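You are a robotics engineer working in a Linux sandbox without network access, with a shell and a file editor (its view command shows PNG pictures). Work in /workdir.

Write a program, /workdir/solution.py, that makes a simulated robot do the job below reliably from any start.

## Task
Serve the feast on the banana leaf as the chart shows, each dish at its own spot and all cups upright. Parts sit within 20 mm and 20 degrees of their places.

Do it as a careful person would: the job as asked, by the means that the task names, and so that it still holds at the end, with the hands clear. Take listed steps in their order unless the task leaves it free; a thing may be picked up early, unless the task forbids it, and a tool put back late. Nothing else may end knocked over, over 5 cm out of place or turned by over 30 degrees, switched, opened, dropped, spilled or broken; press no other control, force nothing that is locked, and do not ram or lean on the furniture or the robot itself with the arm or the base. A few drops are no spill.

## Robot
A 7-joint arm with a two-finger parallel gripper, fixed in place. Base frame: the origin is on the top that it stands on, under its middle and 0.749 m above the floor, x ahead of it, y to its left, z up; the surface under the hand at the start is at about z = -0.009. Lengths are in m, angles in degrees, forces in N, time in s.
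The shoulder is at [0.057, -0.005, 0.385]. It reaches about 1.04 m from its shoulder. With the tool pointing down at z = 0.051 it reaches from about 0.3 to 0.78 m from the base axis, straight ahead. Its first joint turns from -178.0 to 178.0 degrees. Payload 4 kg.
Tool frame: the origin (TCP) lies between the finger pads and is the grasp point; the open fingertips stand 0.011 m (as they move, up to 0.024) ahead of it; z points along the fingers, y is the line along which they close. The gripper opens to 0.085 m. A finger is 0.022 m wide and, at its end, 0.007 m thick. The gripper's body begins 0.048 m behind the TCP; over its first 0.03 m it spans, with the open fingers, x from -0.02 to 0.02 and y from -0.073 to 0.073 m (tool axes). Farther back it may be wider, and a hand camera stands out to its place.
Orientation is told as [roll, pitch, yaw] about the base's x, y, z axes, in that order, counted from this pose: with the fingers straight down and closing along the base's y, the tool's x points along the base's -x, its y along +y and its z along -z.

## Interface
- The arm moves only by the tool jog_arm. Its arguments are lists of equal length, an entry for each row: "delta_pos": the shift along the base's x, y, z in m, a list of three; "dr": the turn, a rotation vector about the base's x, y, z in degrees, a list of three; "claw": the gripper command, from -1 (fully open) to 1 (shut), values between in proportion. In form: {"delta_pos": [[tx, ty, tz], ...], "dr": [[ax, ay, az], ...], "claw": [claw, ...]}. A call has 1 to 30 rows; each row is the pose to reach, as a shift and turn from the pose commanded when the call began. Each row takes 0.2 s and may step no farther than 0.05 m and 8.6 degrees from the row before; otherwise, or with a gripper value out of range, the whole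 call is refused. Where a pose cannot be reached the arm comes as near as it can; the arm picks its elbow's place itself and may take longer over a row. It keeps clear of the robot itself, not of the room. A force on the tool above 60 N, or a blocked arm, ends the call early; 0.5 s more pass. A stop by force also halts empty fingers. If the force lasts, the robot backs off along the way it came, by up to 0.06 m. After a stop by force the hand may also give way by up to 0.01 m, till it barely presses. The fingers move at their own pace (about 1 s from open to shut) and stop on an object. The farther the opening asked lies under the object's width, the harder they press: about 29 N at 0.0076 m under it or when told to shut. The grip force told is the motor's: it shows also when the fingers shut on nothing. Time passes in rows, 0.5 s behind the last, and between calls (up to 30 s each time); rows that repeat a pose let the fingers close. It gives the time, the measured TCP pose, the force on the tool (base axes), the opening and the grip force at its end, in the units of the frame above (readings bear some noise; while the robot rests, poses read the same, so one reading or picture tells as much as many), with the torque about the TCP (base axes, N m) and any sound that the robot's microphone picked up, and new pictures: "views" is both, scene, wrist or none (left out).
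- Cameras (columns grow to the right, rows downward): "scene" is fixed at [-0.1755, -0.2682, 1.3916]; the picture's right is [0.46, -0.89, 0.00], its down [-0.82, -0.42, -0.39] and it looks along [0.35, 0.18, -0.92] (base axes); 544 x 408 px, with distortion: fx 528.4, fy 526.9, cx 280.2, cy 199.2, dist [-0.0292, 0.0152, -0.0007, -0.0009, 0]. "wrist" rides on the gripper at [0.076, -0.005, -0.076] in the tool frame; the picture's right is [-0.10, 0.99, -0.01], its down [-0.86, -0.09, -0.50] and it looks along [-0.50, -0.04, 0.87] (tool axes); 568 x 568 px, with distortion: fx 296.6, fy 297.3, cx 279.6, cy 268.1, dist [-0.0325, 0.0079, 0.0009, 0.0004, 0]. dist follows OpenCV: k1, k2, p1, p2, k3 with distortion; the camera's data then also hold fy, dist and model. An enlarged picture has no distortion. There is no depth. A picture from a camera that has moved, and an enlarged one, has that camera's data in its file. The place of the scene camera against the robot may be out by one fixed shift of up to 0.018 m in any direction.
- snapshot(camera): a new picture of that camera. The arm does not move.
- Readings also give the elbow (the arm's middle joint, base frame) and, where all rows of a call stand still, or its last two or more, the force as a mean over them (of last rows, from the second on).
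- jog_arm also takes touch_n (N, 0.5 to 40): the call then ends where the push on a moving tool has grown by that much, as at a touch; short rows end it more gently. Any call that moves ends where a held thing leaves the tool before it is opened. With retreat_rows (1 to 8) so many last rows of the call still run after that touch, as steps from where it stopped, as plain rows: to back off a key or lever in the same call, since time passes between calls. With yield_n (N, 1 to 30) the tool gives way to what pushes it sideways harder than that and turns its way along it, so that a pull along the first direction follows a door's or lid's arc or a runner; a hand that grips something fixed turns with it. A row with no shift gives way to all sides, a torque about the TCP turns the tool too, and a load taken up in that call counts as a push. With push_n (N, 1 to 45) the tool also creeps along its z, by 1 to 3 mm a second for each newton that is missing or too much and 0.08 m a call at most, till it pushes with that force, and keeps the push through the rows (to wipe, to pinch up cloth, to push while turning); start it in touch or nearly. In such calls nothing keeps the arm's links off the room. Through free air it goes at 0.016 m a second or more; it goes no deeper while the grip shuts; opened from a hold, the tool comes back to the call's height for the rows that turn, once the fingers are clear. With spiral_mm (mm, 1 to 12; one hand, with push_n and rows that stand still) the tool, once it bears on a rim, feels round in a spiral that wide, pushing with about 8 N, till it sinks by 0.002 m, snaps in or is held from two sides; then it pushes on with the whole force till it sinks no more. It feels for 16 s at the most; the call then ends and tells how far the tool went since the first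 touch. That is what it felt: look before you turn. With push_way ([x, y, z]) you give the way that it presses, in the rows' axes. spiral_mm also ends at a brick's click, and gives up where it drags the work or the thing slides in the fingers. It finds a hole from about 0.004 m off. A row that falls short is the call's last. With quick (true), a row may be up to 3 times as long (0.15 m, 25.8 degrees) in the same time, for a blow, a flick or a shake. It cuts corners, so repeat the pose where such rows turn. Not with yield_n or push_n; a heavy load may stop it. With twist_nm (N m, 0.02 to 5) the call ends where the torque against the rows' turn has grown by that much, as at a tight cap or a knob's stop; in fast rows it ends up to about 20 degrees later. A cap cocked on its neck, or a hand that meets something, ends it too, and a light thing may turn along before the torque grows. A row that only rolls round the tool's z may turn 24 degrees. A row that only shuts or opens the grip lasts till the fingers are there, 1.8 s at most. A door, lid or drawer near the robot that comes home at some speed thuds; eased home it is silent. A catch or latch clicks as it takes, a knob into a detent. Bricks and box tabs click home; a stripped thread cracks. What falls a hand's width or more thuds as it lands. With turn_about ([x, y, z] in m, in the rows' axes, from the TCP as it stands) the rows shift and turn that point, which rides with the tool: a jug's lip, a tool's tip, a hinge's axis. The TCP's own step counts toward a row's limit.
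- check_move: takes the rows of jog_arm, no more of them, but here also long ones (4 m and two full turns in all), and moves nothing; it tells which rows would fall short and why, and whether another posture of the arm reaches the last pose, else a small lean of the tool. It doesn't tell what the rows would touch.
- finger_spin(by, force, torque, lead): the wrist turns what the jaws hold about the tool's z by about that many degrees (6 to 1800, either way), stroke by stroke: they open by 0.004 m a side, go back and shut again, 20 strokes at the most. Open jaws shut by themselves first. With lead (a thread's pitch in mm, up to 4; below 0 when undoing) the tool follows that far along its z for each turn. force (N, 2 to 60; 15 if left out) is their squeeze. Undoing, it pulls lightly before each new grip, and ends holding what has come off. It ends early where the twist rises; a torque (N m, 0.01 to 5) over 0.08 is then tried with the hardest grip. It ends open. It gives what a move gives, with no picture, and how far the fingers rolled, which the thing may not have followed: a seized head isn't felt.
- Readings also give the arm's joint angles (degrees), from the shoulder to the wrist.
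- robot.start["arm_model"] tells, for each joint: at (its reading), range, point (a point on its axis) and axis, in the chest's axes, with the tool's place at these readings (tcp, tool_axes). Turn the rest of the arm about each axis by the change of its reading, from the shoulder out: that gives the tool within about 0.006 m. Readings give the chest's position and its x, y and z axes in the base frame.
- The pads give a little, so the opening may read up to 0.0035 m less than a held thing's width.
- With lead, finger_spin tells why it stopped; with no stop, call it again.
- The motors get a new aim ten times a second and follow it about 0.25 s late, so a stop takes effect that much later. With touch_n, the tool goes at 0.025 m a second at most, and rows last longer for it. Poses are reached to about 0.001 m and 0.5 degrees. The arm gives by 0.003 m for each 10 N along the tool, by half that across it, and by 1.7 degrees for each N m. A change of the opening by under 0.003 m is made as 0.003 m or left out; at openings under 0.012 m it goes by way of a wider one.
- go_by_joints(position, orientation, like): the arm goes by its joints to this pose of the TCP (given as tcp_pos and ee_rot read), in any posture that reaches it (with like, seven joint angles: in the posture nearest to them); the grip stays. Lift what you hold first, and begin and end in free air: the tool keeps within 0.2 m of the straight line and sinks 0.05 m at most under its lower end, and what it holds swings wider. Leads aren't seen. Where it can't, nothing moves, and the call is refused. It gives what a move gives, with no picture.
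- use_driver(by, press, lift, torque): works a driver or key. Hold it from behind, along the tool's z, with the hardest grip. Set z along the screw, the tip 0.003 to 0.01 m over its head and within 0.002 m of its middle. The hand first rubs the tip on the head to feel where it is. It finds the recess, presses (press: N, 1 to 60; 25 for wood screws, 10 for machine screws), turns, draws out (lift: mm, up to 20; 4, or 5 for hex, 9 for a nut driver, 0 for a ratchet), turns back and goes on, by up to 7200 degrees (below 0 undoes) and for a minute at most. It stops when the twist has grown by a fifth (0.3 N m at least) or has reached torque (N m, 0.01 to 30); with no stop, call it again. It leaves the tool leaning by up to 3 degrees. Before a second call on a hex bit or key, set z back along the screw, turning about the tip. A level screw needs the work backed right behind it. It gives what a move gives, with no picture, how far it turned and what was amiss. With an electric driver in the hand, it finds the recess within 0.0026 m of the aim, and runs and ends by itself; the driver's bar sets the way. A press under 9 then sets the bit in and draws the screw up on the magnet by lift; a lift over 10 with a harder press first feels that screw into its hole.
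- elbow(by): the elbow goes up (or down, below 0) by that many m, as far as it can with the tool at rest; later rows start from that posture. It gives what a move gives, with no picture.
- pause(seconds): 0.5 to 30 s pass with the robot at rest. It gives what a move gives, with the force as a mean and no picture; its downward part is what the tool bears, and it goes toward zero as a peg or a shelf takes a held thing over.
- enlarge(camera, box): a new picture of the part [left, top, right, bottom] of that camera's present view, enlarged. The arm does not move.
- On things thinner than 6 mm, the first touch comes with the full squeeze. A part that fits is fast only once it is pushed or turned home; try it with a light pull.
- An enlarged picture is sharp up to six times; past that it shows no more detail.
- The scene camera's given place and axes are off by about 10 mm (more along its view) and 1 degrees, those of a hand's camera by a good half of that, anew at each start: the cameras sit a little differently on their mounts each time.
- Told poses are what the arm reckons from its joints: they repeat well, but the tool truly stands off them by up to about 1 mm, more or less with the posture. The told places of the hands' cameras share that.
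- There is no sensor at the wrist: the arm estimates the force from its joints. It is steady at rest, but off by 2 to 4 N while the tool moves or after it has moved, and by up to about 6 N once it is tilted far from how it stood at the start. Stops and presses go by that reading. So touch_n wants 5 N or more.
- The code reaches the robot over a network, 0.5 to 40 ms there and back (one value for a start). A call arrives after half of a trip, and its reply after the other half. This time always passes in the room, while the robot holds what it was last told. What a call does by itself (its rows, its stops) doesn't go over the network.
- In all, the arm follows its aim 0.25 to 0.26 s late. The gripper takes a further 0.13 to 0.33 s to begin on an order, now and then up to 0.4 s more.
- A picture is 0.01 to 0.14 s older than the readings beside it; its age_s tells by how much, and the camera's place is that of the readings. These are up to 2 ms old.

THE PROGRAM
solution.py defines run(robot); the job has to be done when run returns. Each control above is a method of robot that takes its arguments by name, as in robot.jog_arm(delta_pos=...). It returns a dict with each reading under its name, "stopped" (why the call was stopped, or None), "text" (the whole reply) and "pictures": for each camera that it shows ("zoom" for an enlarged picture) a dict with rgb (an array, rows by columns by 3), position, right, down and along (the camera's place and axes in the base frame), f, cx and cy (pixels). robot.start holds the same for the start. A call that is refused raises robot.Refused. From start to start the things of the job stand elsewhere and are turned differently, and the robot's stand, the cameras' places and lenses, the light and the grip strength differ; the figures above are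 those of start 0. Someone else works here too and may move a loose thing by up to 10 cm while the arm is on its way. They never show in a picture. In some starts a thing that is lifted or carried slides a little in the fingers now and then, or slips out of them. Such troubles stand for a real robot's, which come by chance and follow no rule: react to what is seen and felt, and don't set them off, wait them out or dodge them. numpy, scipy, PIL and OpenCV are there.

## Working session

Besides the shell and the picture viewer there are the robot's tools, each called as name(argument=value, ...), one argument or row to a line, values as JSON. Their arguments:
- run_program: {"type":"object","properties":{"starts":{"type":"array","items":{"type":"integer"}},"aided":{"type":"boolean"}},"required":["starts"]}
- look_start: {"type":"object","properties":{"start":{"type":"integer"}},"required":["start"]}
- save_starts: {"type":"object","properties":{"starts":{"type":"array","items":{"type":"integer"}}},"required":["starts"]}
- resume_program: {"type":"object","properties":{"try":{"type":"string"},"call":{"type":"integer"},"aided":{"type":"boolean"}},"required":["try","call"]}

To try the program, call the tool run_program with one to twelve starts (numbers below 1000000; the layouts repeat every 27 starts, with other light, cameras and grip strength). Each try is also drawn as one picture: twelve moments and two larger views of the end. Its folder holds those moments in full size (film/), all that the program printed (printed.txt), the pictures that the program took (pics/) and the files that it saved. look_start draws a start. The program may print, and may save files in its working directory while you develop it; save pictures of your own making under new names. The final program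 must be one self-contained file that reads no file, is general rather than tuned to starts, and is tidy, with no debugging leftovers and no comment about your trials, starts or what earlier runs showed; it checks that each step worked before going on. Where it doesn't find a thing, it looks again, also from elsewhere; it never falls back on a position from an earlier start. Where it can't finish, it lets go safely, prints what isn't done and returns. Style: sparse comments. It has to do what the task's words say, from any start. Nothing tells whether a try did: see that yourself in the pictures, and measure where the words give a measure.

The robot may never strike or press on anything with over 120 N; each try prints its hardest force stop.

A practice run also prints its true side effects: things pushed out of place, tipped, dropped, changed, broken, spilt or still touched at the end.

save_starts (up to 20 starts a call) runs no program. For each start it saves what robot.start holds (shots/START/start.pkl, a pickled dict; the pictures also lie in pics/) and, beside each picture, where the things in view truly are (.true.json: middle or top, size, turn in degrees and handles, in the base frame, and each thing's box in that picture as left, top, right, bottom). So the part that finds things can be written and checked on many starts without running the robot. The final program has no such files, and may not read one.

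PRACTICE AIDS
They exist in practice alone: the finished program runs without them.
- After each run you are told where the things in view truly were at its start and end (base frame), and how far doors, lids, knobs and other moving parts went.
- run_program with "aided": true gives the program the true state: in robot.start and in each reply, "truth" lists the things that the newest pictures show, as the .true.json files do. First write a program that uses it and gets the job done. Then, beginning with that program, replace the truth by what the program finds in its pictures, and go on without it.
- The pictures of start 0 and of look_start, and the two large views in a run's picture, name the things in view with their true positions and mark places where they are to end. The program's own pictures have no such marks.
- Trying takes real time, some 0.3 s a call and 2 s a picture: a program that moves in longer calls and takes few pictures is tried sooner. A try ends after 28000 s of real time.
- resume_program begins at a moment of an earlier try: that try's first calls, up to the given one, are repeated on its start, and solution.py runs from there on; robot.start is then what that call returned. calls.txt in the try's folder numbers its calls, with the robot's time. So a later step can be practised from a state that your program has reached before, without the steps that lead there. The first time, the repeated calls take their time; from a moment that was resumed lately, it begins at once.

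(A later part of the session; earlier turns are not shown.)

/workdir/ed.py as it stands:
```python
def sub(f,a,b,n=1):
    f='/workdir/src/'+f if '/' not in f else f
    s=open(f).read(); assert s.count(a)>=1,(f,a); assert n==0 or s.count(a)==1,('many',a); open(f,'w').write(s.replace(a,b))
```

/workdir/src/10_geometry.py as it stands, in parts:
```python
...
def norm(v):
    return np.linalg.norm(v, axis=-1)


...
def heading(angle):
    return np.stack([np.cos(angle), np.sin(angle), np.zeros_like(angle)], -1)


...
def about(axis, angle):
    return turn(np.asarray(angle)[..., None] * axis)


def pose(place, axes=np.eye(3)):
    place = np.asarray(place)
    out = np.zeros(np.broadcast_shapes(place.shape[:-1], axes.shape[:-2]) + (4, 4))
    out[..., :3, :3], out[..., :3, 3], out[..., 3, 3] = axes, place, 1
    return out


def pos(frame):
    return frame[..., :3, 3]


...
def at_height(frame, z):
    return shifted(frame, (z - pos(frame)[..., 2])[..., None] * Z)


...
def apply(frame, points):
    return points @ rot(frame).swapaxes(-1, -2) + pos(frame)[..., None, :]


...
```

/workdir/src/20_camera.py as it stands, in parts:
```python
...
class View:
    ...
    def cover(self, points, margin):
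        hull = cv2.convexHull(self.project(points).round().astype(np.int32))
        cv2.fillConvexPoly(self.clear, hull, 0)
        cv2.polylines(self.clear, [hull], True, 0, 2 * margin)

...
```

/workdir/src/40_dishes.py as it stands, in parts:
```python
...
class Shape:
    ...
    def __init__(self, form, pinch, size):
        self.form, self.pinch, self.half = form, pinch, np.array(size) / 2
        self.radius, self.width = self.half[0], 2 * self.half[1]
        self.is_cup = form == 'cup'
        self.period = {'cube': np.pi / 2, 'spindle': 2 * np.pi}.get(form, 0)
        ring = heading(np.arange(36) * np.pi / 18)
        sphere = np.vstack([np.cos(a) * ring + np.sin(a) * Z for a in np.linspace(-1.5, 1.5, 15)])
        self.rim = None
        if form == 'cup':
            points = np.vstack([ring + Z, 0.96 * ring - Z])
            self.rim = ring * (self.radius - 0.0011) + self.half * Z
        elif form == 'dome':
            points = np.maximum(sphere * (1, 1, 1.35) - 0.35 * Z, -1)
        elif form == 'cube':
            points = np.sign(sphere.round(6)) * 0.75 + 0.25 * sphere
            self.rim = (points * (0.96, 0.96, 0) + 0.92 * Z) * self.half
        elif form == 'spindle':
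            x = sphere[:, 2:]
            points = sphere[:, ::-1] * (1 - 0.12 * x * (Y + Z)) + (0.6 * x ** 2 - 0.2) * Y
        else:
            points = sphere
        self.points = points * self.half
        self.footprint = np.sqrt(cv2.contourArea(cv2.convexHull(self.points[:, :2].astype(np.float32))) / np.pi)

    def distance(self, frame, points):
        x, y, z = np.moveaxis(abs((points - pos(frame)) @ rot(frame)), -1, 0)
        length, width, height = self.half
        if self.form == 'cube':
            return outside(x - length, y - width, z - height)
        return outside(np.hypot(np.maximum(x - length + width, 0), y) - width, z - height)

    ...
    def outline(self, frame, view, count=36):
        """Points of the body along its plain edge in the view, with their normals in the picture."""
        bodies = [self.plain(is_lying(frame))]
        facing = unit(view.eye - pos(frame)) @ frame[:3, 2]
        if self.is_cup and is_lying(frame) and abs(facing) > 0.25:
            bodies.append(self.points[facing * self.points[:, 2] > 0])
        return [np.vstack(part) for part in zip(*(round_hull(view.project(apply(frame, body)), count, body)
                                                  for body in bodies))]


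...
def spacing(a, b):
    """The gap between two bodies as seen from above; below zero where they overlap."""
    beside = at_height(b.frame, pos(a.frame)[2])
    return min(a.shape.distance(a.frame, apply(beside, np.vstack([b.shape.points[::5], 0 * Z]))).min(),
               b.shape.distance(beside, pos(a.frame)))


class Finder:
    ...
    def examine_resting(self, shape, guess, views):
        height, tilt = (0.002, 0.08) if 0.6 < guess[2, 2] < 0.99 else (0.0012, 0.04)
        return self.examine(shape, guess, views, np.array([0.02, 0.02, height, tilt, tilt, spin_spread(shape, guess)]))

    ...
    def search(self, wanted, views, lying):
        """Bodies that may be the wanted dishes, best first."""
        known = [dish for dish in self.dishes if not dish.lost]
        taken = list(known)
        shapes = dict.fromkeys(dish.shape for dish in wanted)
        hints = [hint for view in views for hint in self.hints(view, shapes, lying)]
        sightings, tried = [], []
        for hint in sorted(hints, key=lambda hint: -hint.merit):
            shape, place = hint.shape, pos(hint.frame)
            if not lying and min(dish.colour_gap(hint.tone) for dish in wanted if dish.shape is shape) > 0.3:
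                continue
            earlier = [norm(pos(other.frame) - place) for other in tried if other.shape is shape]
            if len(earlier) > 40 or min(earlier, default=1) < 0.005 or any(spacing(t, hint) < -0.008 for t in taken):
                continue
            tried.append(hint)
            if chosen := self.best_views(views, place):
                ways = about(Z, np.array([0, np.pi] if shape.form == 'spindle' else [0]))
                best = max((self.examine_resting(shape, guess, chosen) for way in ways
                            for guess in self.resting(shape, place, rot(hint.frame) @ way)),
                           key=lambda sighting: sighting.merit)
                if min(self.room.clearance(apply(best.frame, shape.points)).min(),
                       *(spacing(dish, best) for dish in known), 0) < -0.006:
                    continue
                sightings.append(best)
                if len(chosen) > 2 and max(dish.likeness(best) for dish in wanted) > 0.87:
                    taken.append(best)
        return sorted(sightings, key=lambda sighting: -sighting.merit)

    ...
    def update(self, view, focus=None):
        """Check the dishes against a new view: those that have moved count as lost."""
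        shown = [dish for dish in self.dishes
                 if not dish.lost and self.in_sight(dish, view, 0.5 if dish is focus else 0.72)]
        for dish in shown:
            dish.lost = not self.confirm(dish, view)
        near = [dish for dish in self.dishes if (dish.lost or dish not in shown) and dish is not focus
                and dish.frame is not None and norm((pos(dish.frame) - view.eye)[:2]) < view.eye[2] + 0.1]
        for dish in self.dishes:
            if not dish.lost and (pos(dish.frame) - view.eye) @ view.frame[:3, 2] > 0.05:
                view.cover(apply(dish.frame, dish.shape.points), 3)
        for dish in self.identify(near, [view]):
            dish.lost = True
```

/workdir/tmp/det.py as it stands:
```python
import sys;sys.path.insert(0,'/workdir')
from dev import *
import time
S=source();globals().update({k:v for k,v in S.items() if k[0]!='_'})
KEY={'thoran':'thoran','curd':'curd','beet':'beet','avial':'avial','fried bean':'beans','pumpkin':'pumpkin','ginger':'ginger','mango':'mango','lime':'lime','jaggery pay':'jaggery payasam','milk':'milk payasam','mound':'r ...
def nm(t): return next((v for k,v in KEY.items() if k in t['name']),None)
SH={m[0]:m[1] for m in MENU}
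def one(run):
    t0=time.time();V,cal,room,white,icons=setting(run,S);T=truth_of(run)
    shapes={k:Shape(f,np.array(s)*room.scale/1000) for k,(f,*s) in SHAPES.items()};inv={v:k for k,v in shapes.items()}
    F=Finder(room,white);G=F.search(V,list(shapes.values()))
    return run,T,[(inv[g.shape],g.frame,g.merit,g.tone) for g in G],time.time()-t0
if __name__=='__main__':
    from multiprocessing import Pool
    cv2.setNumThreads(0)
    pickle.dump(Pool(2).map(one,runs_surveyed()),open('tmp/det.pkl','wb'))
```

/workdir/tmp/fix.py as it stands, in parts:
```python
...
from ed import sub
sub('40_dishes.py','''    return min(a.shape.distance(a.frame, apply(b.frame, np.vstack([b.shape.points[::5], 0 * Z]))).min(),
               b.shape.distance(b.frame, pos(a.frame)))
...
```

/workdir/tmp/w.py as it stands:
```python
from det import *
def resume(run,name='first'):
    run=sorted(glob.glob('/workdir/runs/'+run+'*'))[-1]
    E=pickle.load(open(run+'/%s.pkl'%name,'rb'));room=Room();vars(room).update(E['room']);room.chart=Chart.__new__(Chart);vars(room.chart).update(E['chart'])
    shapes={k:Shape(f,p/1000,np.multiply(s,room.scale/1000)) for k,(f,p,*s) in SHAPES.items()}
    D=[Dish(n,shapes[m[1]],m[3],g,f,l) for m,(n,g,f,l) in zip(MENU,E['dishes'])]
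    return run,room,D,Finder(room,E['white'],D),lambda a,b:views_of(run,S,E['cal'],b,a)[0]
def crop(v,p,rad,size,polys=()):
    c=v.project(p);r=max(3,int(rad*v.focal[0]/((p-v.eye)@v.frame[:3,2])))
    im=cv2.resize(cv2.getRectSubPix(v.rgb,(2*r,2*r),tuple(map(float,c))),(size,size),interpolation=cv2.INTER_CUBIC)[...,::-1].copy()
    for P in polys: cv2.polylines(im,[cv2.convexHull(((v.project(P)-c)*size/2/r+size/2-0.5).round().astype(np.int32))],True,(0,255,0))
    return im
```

View /workdir/tmp/t.png

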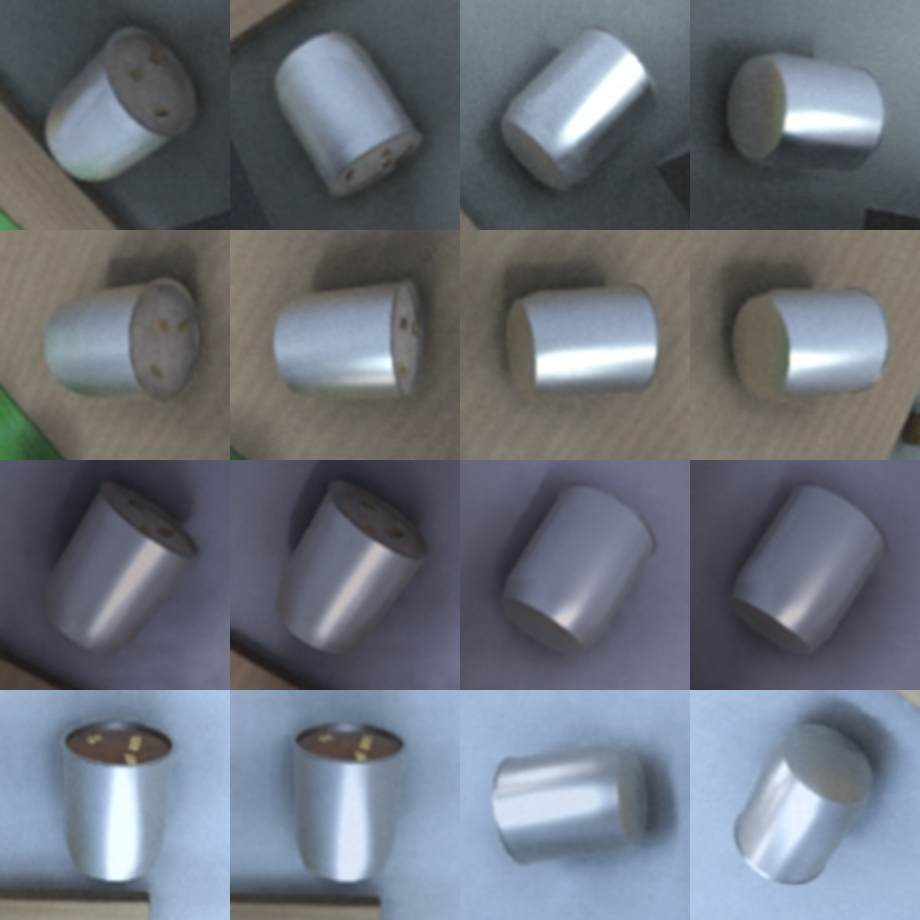

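```bash
cd /workdir && python3 - <<'E'
from ed import sub
sub('40_dishes.py','''    beside = at_height(b.frame, pos(a.frame)[2])
    return min(a.shape.distance(a.frame, apply(beside, np.vstack([b.shape.points[::5], 0 * Z]))).min(),
               b.shape.distance(beside, pos(a.frame)))''','''    shadow = apply(b.frame, np.vstack([b.shape.points[::5], 0 * Z]))
    shadow[:, 2] = pos(a.frame)[2]
    return min(a.shape.distance(a.frame, shadow).min(),
               b.shape.distance(at_height(b.frame, shadow[0, 2]), pos(a.frame)))''')
sub('40_dishes.py','np.vstack([ring + Z, 0.96 * ring - Z])','np.vstack([ring + Z, 0.95 * ring - 0.55 * Z, 0.8 * ring - Z])')
sub('40_dishes.py','self.points[facing * self.points[:, 2] > 0]','self.points[np.sign(facing) * self.points[:, 2] > 0.9 * self.half[2]]')
sub('40_dishes.py','''        for dish in self.dishes:
            if not dish.lost and (pos(dish.frame) - view.eye) @ view.frame[:3, 2] > 0.05:
                view.cover(apply(dish.frame, dish.shape.points), 3)
''','')
sub('40_dishes.py','''        taken = list(known)
''','''        for dish, view in product(known, views):
            if (pos(dish.frame) - view.eye) @ view.frame[:3, 2] > 0.05:
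                view.cover(apply(dish.frame, dish.shape.points), 2)
        taken = list(known)
''')
E
cat > tmp/m2.py <<'E'
from w import *
C=[]
for run,a,b,p,yaw in (('026_start217',45,54,[0.115,-0.164,0.019],-83),('026_start217',336,345,[0.2825,-0.253,0.031],-49),('026_start225',42,51,[0.418,-0.55,0.022],-178),('026_start240',41,49,[0.062,0.501,0.013],95)):
    run,room,D,F,views=resume(run);V=views(a,b)[-4:]
    f=pose(p,about(Z,np.radians(yaw+90))@about(Y,np.pi/2))
    if '217' in run: f=f@pose(0*Z,about(X,np.pi))
    C.append((F,D[9].shape,f,V))
ring = heading(np.arange(36) * np.pi / 18)
for w,z,r in [(0.96,-0.99,0.96)]+list(product((0.92,0.96),(-0.45,-0.7),(0.72,0.77,0.82))):
    o=[]
    for F,sh,f,V in C:
        sh.points=np.vstack([ring+Z,w*ring+z*Z,r*ring-Z])*sh.half
        a,b=(F.examine_resting(sh,g,V) for g in (f,f@pose(0*Z,about(X,np.pi))))
        o.append((a.merit,b.merit,1000*norm(pos(a.frame)-pos(f))))
    print(w,z,r,np.mean(o,0).round(3),np.round(o,2).ravel())
E
cd tmp && OMP_NUM_THREADS=1 python3 m2.py
```

```text
0.96 -0.99 0.96 [0.716 0.686 0.762] [0.78 0.72 0.47 0.65 0.63 0.61 0.75 0.73 0.96 0.69 0.67 1.02]
0.92 -0.45 0.72 [0.737 0.567 1.437] [0.77 0.64 1.14 0.73 0.51 1.78 0.72 0.63 1.67 0.72 0.49 1.16]
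0.92 -0.45 0.77 [0.781 0.582 1.502] [0.84 0.65 1.04 0.75 0.52 1.63 0.76 0.64 1.67 0.78 0.52 1.66]
0.92 -0.45 0.82 [0.789 0.614 1.471] [0.86 0.64 1.02 0.73 0.55 1.49 0.79 0.68 1.47 0.77 0.59 1.91]
0.92 -0.7 0.72 [0.739 0.569 1.188] [0.79 0.63 1.14 0.72 0.5  1.33 0.72 0.64 1.12 0.73 0.5  1.16]
0.92 -0.7 0.77 [0.778 0.588 1.271] [0.85 0.66 1.02 0.74 0.52 1.35 0.75 0.65 1.04 0.77 0.52 1.67]
0.92 -0.7 0.82 [0.794 0.616 1.368] [0.87 0.65 0.99 0.73 0.55 1.41 0.8  0.67 1.15 0.77 0.6  1.92]
0.96 -0.45 0.72 [0.734 0.562 1.141] [0.79 0.62 1.17 0.71 0.51 1.31 0.71 0.62 0.97 0.73 0.49 1.11]
0.96 -0.45 0.77 [0.775 0.584 1.225] [0.84 0.66 1.   0.74 0.51 1.28 0.74 0.64 0.99 0.77 0.52 1.63]
0.96 -0.45 0.82 [0.792 0.608 1.319] [0.87 0.65 0.95 0.73 0.54 1.36 0.8  0.65 1.06 0.77 0.59 1.91]
0.96 -0.7 0.72 [0.731 0.572 0.949] [0.79 0.64 1.09 0.69 0.53 0.86 0.72 0.63 0.74 0.72 0.49 1.11]
0.96 -0.7 0.77 [0.776 0.581 1.138] [0.84 0.66 0.94 0.74 0.51 1.13 0.75 0.64 0.84 0.77 0.52 1.63]
0.96 -0.7 0.82 [0.792 0.619 1.29 ] [0.87 0.66 0.89 0.73 0.57 1.33 0.8  0.65 1.02 0.77 0.6  1.91]
```

```bash
cd /workdir && wc -l src/*.py && cat build.sh
```

```text
   24 src/00_head.py
  183 src/10_geometry.py
  176 src/20_camera.py
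  236 src/30_room.py
  410 src/40_dishes.py
  146 src/50_arm.py
  108 src/60_travel.py
  218 src/65_plan.py
  284 src/70_task.py
   43 src/99_dev.py
 1828 total
#!/bin/bash
# build.sh [final]
cd /workdir
if [ "$1" = final ]; then cat src/[0-8]*.py | grep -v '# DEV' > solution.py; else cat src/[0-8]*.py $EXTRA src/99_dev.py > solution.py; fi
python3 -m py_compile solution.py && wc -l solution.py
```

```bash
cd /workdir && cat src/00_head.py src/10_geometry.py src/20_camera.py
```

```text
"""Serve the banana leaf feast as its chart shows."""
from dataclasses import dataclass, field, replace
from functools import cached_property, reduce
from itertools import combinations, product

import cv2
import numpy as np
from scipy.optimize import least_squares, linear_sum_assignment
from scipy.spatial.transform import Rotation

X, Y, Z = np.eye(3)
PIVOT = np.array([0.06, 0.0, 0.0])  # foot of the arm's first axis
DOWN = np.diag([1.0, -1.0, -1.0])  # fingers down, camera toward +x
TOLD_ZERO = np.diag([-1.0, 1.0, -1.0])
FULL_OPEN = 0.085
HIGH = 0.38
TALLEST = 0.06  # no dish stands higher over the leaf
LEAF_LENGTH, LEAF_THICK, BOARD_THICK = 0.43, 0.002, 0.012


class Trouble(Exception):
    """A step did not work."""


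# ---------------------------------------------------------------- geometry

def norm(v):
    return np.linalg.norm(v, axis=-1)


def unit(v):
    return v / np.maximum(norm(v), 1e-12)[..., None]


def dot(a, b):
    return np.sum(a * b, axis=-1)


def heading(angle):
    return np.stack([np.cos(angle), np.sin(angle), np.zeros_like(angle)], -1)


def bearing(v):
    return np.arctan2(v[..., 1], v[..., 0])


def turn(vector):
    vector = np.array(vector, float)
    return Rotation.from_rotvec(vector.reshape(-1, 3)).as_matrix().reshape(vector.shape + (3,))


def turn_vector(matrix):
    flat = np.array(matrix).reshape(-1, 3, 3)
    return Rotation.from_matrix(flat).as_rotvec().reshape(matrix.shape[:-1])


def about(axis, angle):
    return turn(np.asarray(angle)[..., None] * axis)


def pose(place, axes=np.eye(3)):
    place = np.asarray(place)
    out = np.zeros(np.broadcast_shapes(place.shape[:-1], axes.shape[:-2]) + (4, 4))
    out[..., :3, :3], out[..., :3, 3], out[..., 3, 3] = axes, place, 1
    return out


def pos(frame):
    return frame[..., :3, 3]


def rot(frame):
    return frame[..., :3, :3]


def shifted(frame, by):
    return pose(pos(frame) + by, rot(frame))


def at_height(frame, z):
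    return shifted(frame, (z - pos(frame)[..., 2])[..., None] * Z)


def backed(frame, by):
    return shifted(frame, -by * frame[..., :3, 2])


def apply(frame, points):
    return points @ rot(frame).swapaxes(-1, -2) + pos(frame)[..., None, :]


def gap_between(a, b):
    return norm(pos(b) - pos(a)), norm(turn_vector(rot(b) @ rot(a).swapaxes(-1, -2)))


def fractions(distance, angle, step):
    count = int(max(np.max(distance) / step, np.max(angle) / np.radians(7.5))) + 1
    return np.arange(1, count + 1)[:, None] / count


def line(a, b, step=0.04):
    """Poses on the straight way from a to b; a and b may be stacks."""
    part = fractions(*gap_between(a, b), step)
    spin = turn_vector(rot(b) @ rot(a).swapaxes(-1, -2))[..., None, :]
    return pose(pos(a)[..., None, :] + part * (pos(b) - pos(a))[..., None, :],
                turn(part * spin) @ rot(a)[..., None, :, :])


def lean_to(way):
    """Rotation vector that takes straight down to the given way."""
    return unit(np.cross(-Z, way)) * np.arccos(np.clip(-way[..., 2:], -1, 1))


def to_polar(frame):
    """Bearing, radius and height about the first axis; lean (two numbers); wrist roll."""
    out = pos(frame) - PIVOT
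    local = about(Z, -bearing(out)) @ rot(frame)
    lean = lean_to(local[..., 2])
    roll = bearing((turn(-lean) @ local)[..., 0])
    return np.stack([bearing(out), norm(out[..., :2]), out[..., 2],
                     lean[..., 0], lean[..., 1], roll], -1)


def from_polar(polar):
    angle, radius, z, lean_x, lean_y, roll = np.moveaxis(np.asarray(polar, float), -1, 0)
    lean = turn(np.stack([lean_x, lean_y, 0 * z], -1))
    return pose(PIVOT + radius[..., None] * heading(angle) + z[..., None] * Z,
                about(Z, angle) @ lean @ about(Z, roll) @ DOWN)


def arc(a, b, step=0.04, tuck=0.0):
    """Poses on a swing round the base that never rolls the wrist through its end stop."""
    first, last = to_polar(a)[..., None, :], to_polar(b)[..., None, :]

    def along(part):
        polar = first + part * (last - first)
        polar[..., 1] += tuck * np.sin(np.pi * part[:, 0]) * (0.33 - polar[..., 1])
        return from_polar(polar)

    rough = along(np.linspace(0, 1, 9)[:, None])
    distance, angle = gap_between(rough[..., :-1, :, :], rough[..., 1:, :, :])
    return along(fractions(8 * distance, 8 * angle, step))


def joined(*legs):
    stack = np.broadcast_shapes(*(leg.shape[:-3] for leg in legs))
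    return np.concatenate([np.broadcast_to(leg, stack + leg.shape[-3:]) for leg in legs], -3)


def outside(*excesses):
    """Signed distance to a box or cylinder, from the excess over each of its bounds."""
    return (np.sqrt(sum(np.maximum(excess, 0) ** 2 for excess in excesses))
            + np.minimum(reduce(np.maximum, excesses), 0))


# ---------------------------------------------------------------- the robot's shape

def tip_ahead(opening):
    """How far the fingertips stand ahead of the TCP."""
    return np.sqrt(0.0575 ** 2 - (opening / 2 - 0.0057) ** 2) - 0.033


def hand_parts(opening):
    """The hand as tapered blocks, each given by its eight corners in tool axes."""
    pad, tip = opening / 2, tip_ahead(opening)
    finger = [(tip, -0.011, 0.011, pad, pad + 0.007),
              (tip - 0.006, -0.011, 0.011, pad, pad + 0.013),
              (tip - 0.037, -0.011, 0.011, pad, pad + 0.014),
              (tip - 0.044, -0.02, 0.02, pad, pad + 0.031),
              (-0.072, -0.02, 0.02, 0.35 * pad, 0.065 + 0.2 * pad),
              (-0.1, -0.02, 0.02, 0.0, 0.072)]
    other = [(z, x0, x1, -y0, -y1) for z, x0, x1, y0, y1 in finger]
    palm = [(-0.06, -0.03, 0.03, -0.02, 0.02), (-0.085, -0.038, 0.038, -0.04, 0.04)]
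    plug = [(z, -0.057, -0.03, -0.022, 0.022) for z in (-0.08, -0.125)]
    camera = [(z, 0.06, 0.1, -0.02, 0.02) for z in (-0.068, -0.115)]
    collar = [(z, -0.04, 0.073, -0.048, 0.048) for z in (-0.13, -0.165)]
    return [np.array([(x, y, z) for z, x0, x1, y0, y1 in ends for x in (x0, x1) for y in (y0, y1)])
            for part in (finger, other, palm, plug, camera, collar) for ends in zip(part, part[1:])]


def hand_points(opening, spacing):
    """Points on the hand's surface; the spacing grows with the distance from the tips."""
    points = []
    for corners in hand_parts(opening):
        block = corners.reshape(2, 2, 2, 3)
        step = spacing * (1 + 25 * (tip_ahead(opening) - corners[0, 2]))
        counts = [int(np.ceil(norm(np.diff(block, axis=k)).max() / step)) + 1 for k in range(3)]
        blend = [np.linspace([1, 0], [0, 1], count) for count in counts]
        shell = np.ones(counts, bool)
        shell[1:-1, 1:-1, 1:-1] = False
        points.append(np.einsum('ai,bj,ck,ijkn->abcn', *blend, block)[shell])
    return np.unique(np.vstack(points).round(4), axis=0)


def post_clearance(points):
    return norm(points[..., :2] - (-0.057, 0.17)) - 0.03


def body_clearance(points):
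    """Distance to the robot's own plate, pedestal, column and camera post."""
    x, y, z = np.moveaxis(points, -1, 0)
    return np.min([outside(abs(x - 0.015) - 0.106, abs(y - 0.0425) - 0.173, abs(z - 0.085) - 0.017),
                   outside(np.hypot(x, y) - 0.105, z - 0.08),
                   outside(np.hypot(x - PIVOT[0], y) - 0.05, z - 0.44),
                   post_clearance(points)], 0)


# ---------------------------------------------------------------- pictures

def lookup(image, pixels):
    flat = np.ascontiguousarray(pixels, np.float32).reshape(-1, 2)
    rows = np.pad(flat, ((0, 512 - len(flat) % 512), (0, 0))).reshape(-1, 512, 2)
    values = cv2.remap(image, rows, None, cv2.INTER_LINEAR, borderMode=cv2.BORDER_REPLICATE)
    return values.reshape((-1,) + image.shape[2:])[:len(flat)].reshape(pixels.shape[:-1] + image.shape[2:])


def disc(radius):
    return cv2.getStructuringElement(cv2.MORPH_ELLIPSE, (2 * radius + 1,) * 2)


def greenness(tone):
    return tone[..., 1] - np.maximum(tone[..., 0], tone[..., 2])


def is_green(tone):
    return greenness(tone) > 0.2


def told_tool(reading):
    return pose(reading['tcp_pos'], Rotation.from_euler('xyz', reading['ee_rot'], True).as_matrix() @ TOLD_ZERO)


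def edge_field(tone):
    """Edge directions as vectors of twice their angle; sharp edges give about 1 at any contrast."""
    dx, dy = (cv2.Sobel(tone, cv2.CV_32F, *order, scale=1 / 8) for order in ((1, 0), (0, 1)))
    dx, dy = (d - 0.4 * d.mean(-1, keepdims=True) for d in (dx, dy))
    xx, yy, xy = dot(dx, dx), dot(dy, dy), dot(dx, dy)
    level = 2 * cv2.GaussianBlur(xx + yy, (0, 0), 2.5) + 10 * np.median((xx + yy)[::4, ::4]) + 3e-4
    return np.stack([xx - yy, 2 * xy], -1) / level[..., None]


class View:
    """A picture of the hand's camera, with the place from which it was taken."""

    def __init__(self, reading, calibration):
        picture = reading['pictures']['wrist']
        self.rgb = picture['rgb']
        self.focal = np.array([picture['f'], picture.get('fy', picture['f'])])
        self.middle = np.array([picture['cx'], picture['cy']]) - 0.5
        self.lens = np.array(picture.get('dist', np.zeros(5)), float)
        axes = np.c_[picture['right'], picture['down'], picture['along']]
        self.told = pose(picture['position'], turn(turn_vector(axes)))
        self.angles = np.radians(reading['joint angles'])
        self.frame = calibration.cameras([self])[0]
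        self.tool = calibration.error(self.angles) @ told_tool(reading)
        self.clear = np.pad(np.ones(np.subtract(self.rgb.shape[:2], 6), np.float32), 3)
        for corners in hand_parts(reading['gripper_width']):
            if corners[0, 2] > -0.065:
                self.cover(apply(self.tool, corners), 6 if calibration.values.any() else 18)

    @cached_property
    def tone(self):
        """Logarithm of the colours, so that differences do not depend on the light."""
        return np.log(cv2.GaussianBlur(self.rgb.astype(np.float32), (0, 0), 0.6) + 12)

    @cached_property
    def edges(self):
        return edge_field(self.tone) * self.clear[..., None]

    @property
    def eye(self):
        return pos(self.frame)

    def cover(self, points, margin):
        hull = cv2.convexHull(self.project(points).round().astype(np.int32))
        cv2.fillConvexPoly(self.clear, hull, 0)
        cv2.polylines(self.clear, [hull], True, 0, 2 * margin)

    def project(self, points):
        local = (points - self.eye) @ rot(self.frame)
        depth = np.maximum(local[..., 2], 0.05 * norm(local))
        x, y = local[..., 0] / depth, local[..., 1] / depth
        k1, k2, p1, p2, k3 = self.lens
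        r2 = np.minimum(x * x + y * y, 3)
        gain = 1 + r2 * (k1 + r2 * (k2 + r2 * k3)) + 2 * p1 * y + 2 * p2 * x
        return np.stack([x * gain + p2 * r2, y * gain + p1 * r2], -1) * self.focal + self.middle

    def local_rays(self, pixels):
        bent = ((pixels - self.middle) / self.focal).reshape(-1, 1, 2)
        flat = cv2.undistortPoints(bent, np.eye(3), self.lens)[:, 0]
        return unit(np.c_[flat, np.ones(len(flat))])

    def sees(self, points):
        return lookup(self.clear, self.project(points)) > 0.99

    def sample(self, points):
        """The tone at these points, and whether they are in sight."""
        pixels = self.project(points)
        return lookup(self.tone, pixels), lookup(self.clear, pixels) > 0.99

    @cached_property
    def features(self):
        """Rays and descriptors of key points, and whether each lies amid green."""
        sift = cv2.SIFT_create(900, contrastThreshold=0.02, enable_precise_upscale=True)
        keys, codes = sift.detectAndCompute(cv2.cvtColor(self.rgb, cv2.COLOR_RGB2GRAY),
                                            self.clear.astype(np.uint8))
        if len(keys) < 2:
            return None
        pixels = np.array([key.pt for key in keys])
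        green = cv2.blur(is_green(self.tone).astype(np.float32), (61, 61))
        return self.local_rays(pixels), codes, lookup(green, pixels) > 0.25


class Matches:
    """Key points that were found again in a second view."""

    def __init__(self, views):
        rows = []
        usable = [(k, view.features) for k, view in enumerate(views) if view.features]
        for (i, (rays_i, codes_i, green)), (j, (rays_j, codes_j, _)) in combinations(usable, 2):
            if norm(views[i].eye - views[j].eye) > 0.05:
                rows += [(i, j, green[a.queryIdx], *rays_i[a.queryIdx], *rays_j[a.trainIdx])
                         for a, b in cv2.BFMatcher().knnMatch(codes_i, codes_j, k=2)
                         if a.distance < 0.78 * b.distance]
        self.rows = np.reshape(rows, (-1, 9))
        self.rows = self.rows[abs(self.misses(np.array([view.frame for view in views]))) < 0.04]

    def rays(self, cameras):
        for side in range(2):
            frames = cameras[self.rows[:, side].astype(int)]
            yield pos(frames), dot(rot(frames), self.rows[:, None, 3 + 3 * side:6 + 3 * side])

    def misses(self, cameras):
        """The angles by which paired rays fail to meet."""
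        (eye_a, a), (eye_b, b) = self.rays(cameras)
        base = eye_b - eye_a
        return dot(np.cross(a, b), base) / np.hypot(norm(np.cross(base, a)), norm(np.cross(base, b)))

    def green_points(self, cameras):
        """Where the rays of the key points that lie amid green meet."""
        (eye_a, a), (eye_b, b) = self.rays(cameras)
        normal = np.cross(a, b)
        depth = dot(np.cross(eye_b - eye_a, b), normal) / np.maximum(dot(normal, normal), 1e-9)
        good = (abs(self.misses(cameras)) < 0.003) & (norm(normal) > 0.15) & (depth > 0.1) & (depth < 1.2)
        return (eye_a + a * depth[:, None])[good & (self.rows[:, 2] > 0)]


class Calibration:
    """Corrections to the camera's told seat on the hand and to the told joint angles."""

    SPREAD = np.repeat([0.007, 0.01, 0.0015], [3, 3, 7])

    def __init__(self, kinematics):
        self.kinematics = kinematics
        self.values = np.zeros(13)

    def error(self, angles):
        """What takes told poses of the hand to true ones, in these postures."""
        told, true = (self.kinematics.forward(angles.reshape(-1, 7) + by)[0] for by in (0, self.values[6:]))
        return (true @ np.linalg.inv(told)).reshape(angles.shape[:-1] + (4, 4))

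    def cameras(self, views):
        return (self.error(np.array([view.angles for view in views])) @ np.array([view.told for view in views])
                @ pose(self.values[:3], turn(self.values[3:6])))

    def adjust(self, views):
        """Make the rays of the views meet; give the points amid green where they do."""
        def misfit(x, tolerance):
            self.values = x * self.SPREAD
            misses = matches.misses(self.cameras(views)) / tolerance
            return np.r_[0.5 * np.sign(misses) * np.sqrt(np.log1p(misses ** 2)), x]

        matches = Matches(views)
        x = np.zeros(13)
        for tolerance in (0.008, 0.003, 0.0012):
            x = least_squares(misfit, x, args=(tolerance,), diff_step=1e-5, ftol=1e-5).x
        self.values = x * self.SPREAD
        cameras = self.cameras(views)
        for view, frame in zip(views, cameras):
            view.frame = frame
        return matches.green_points(cameras)
```

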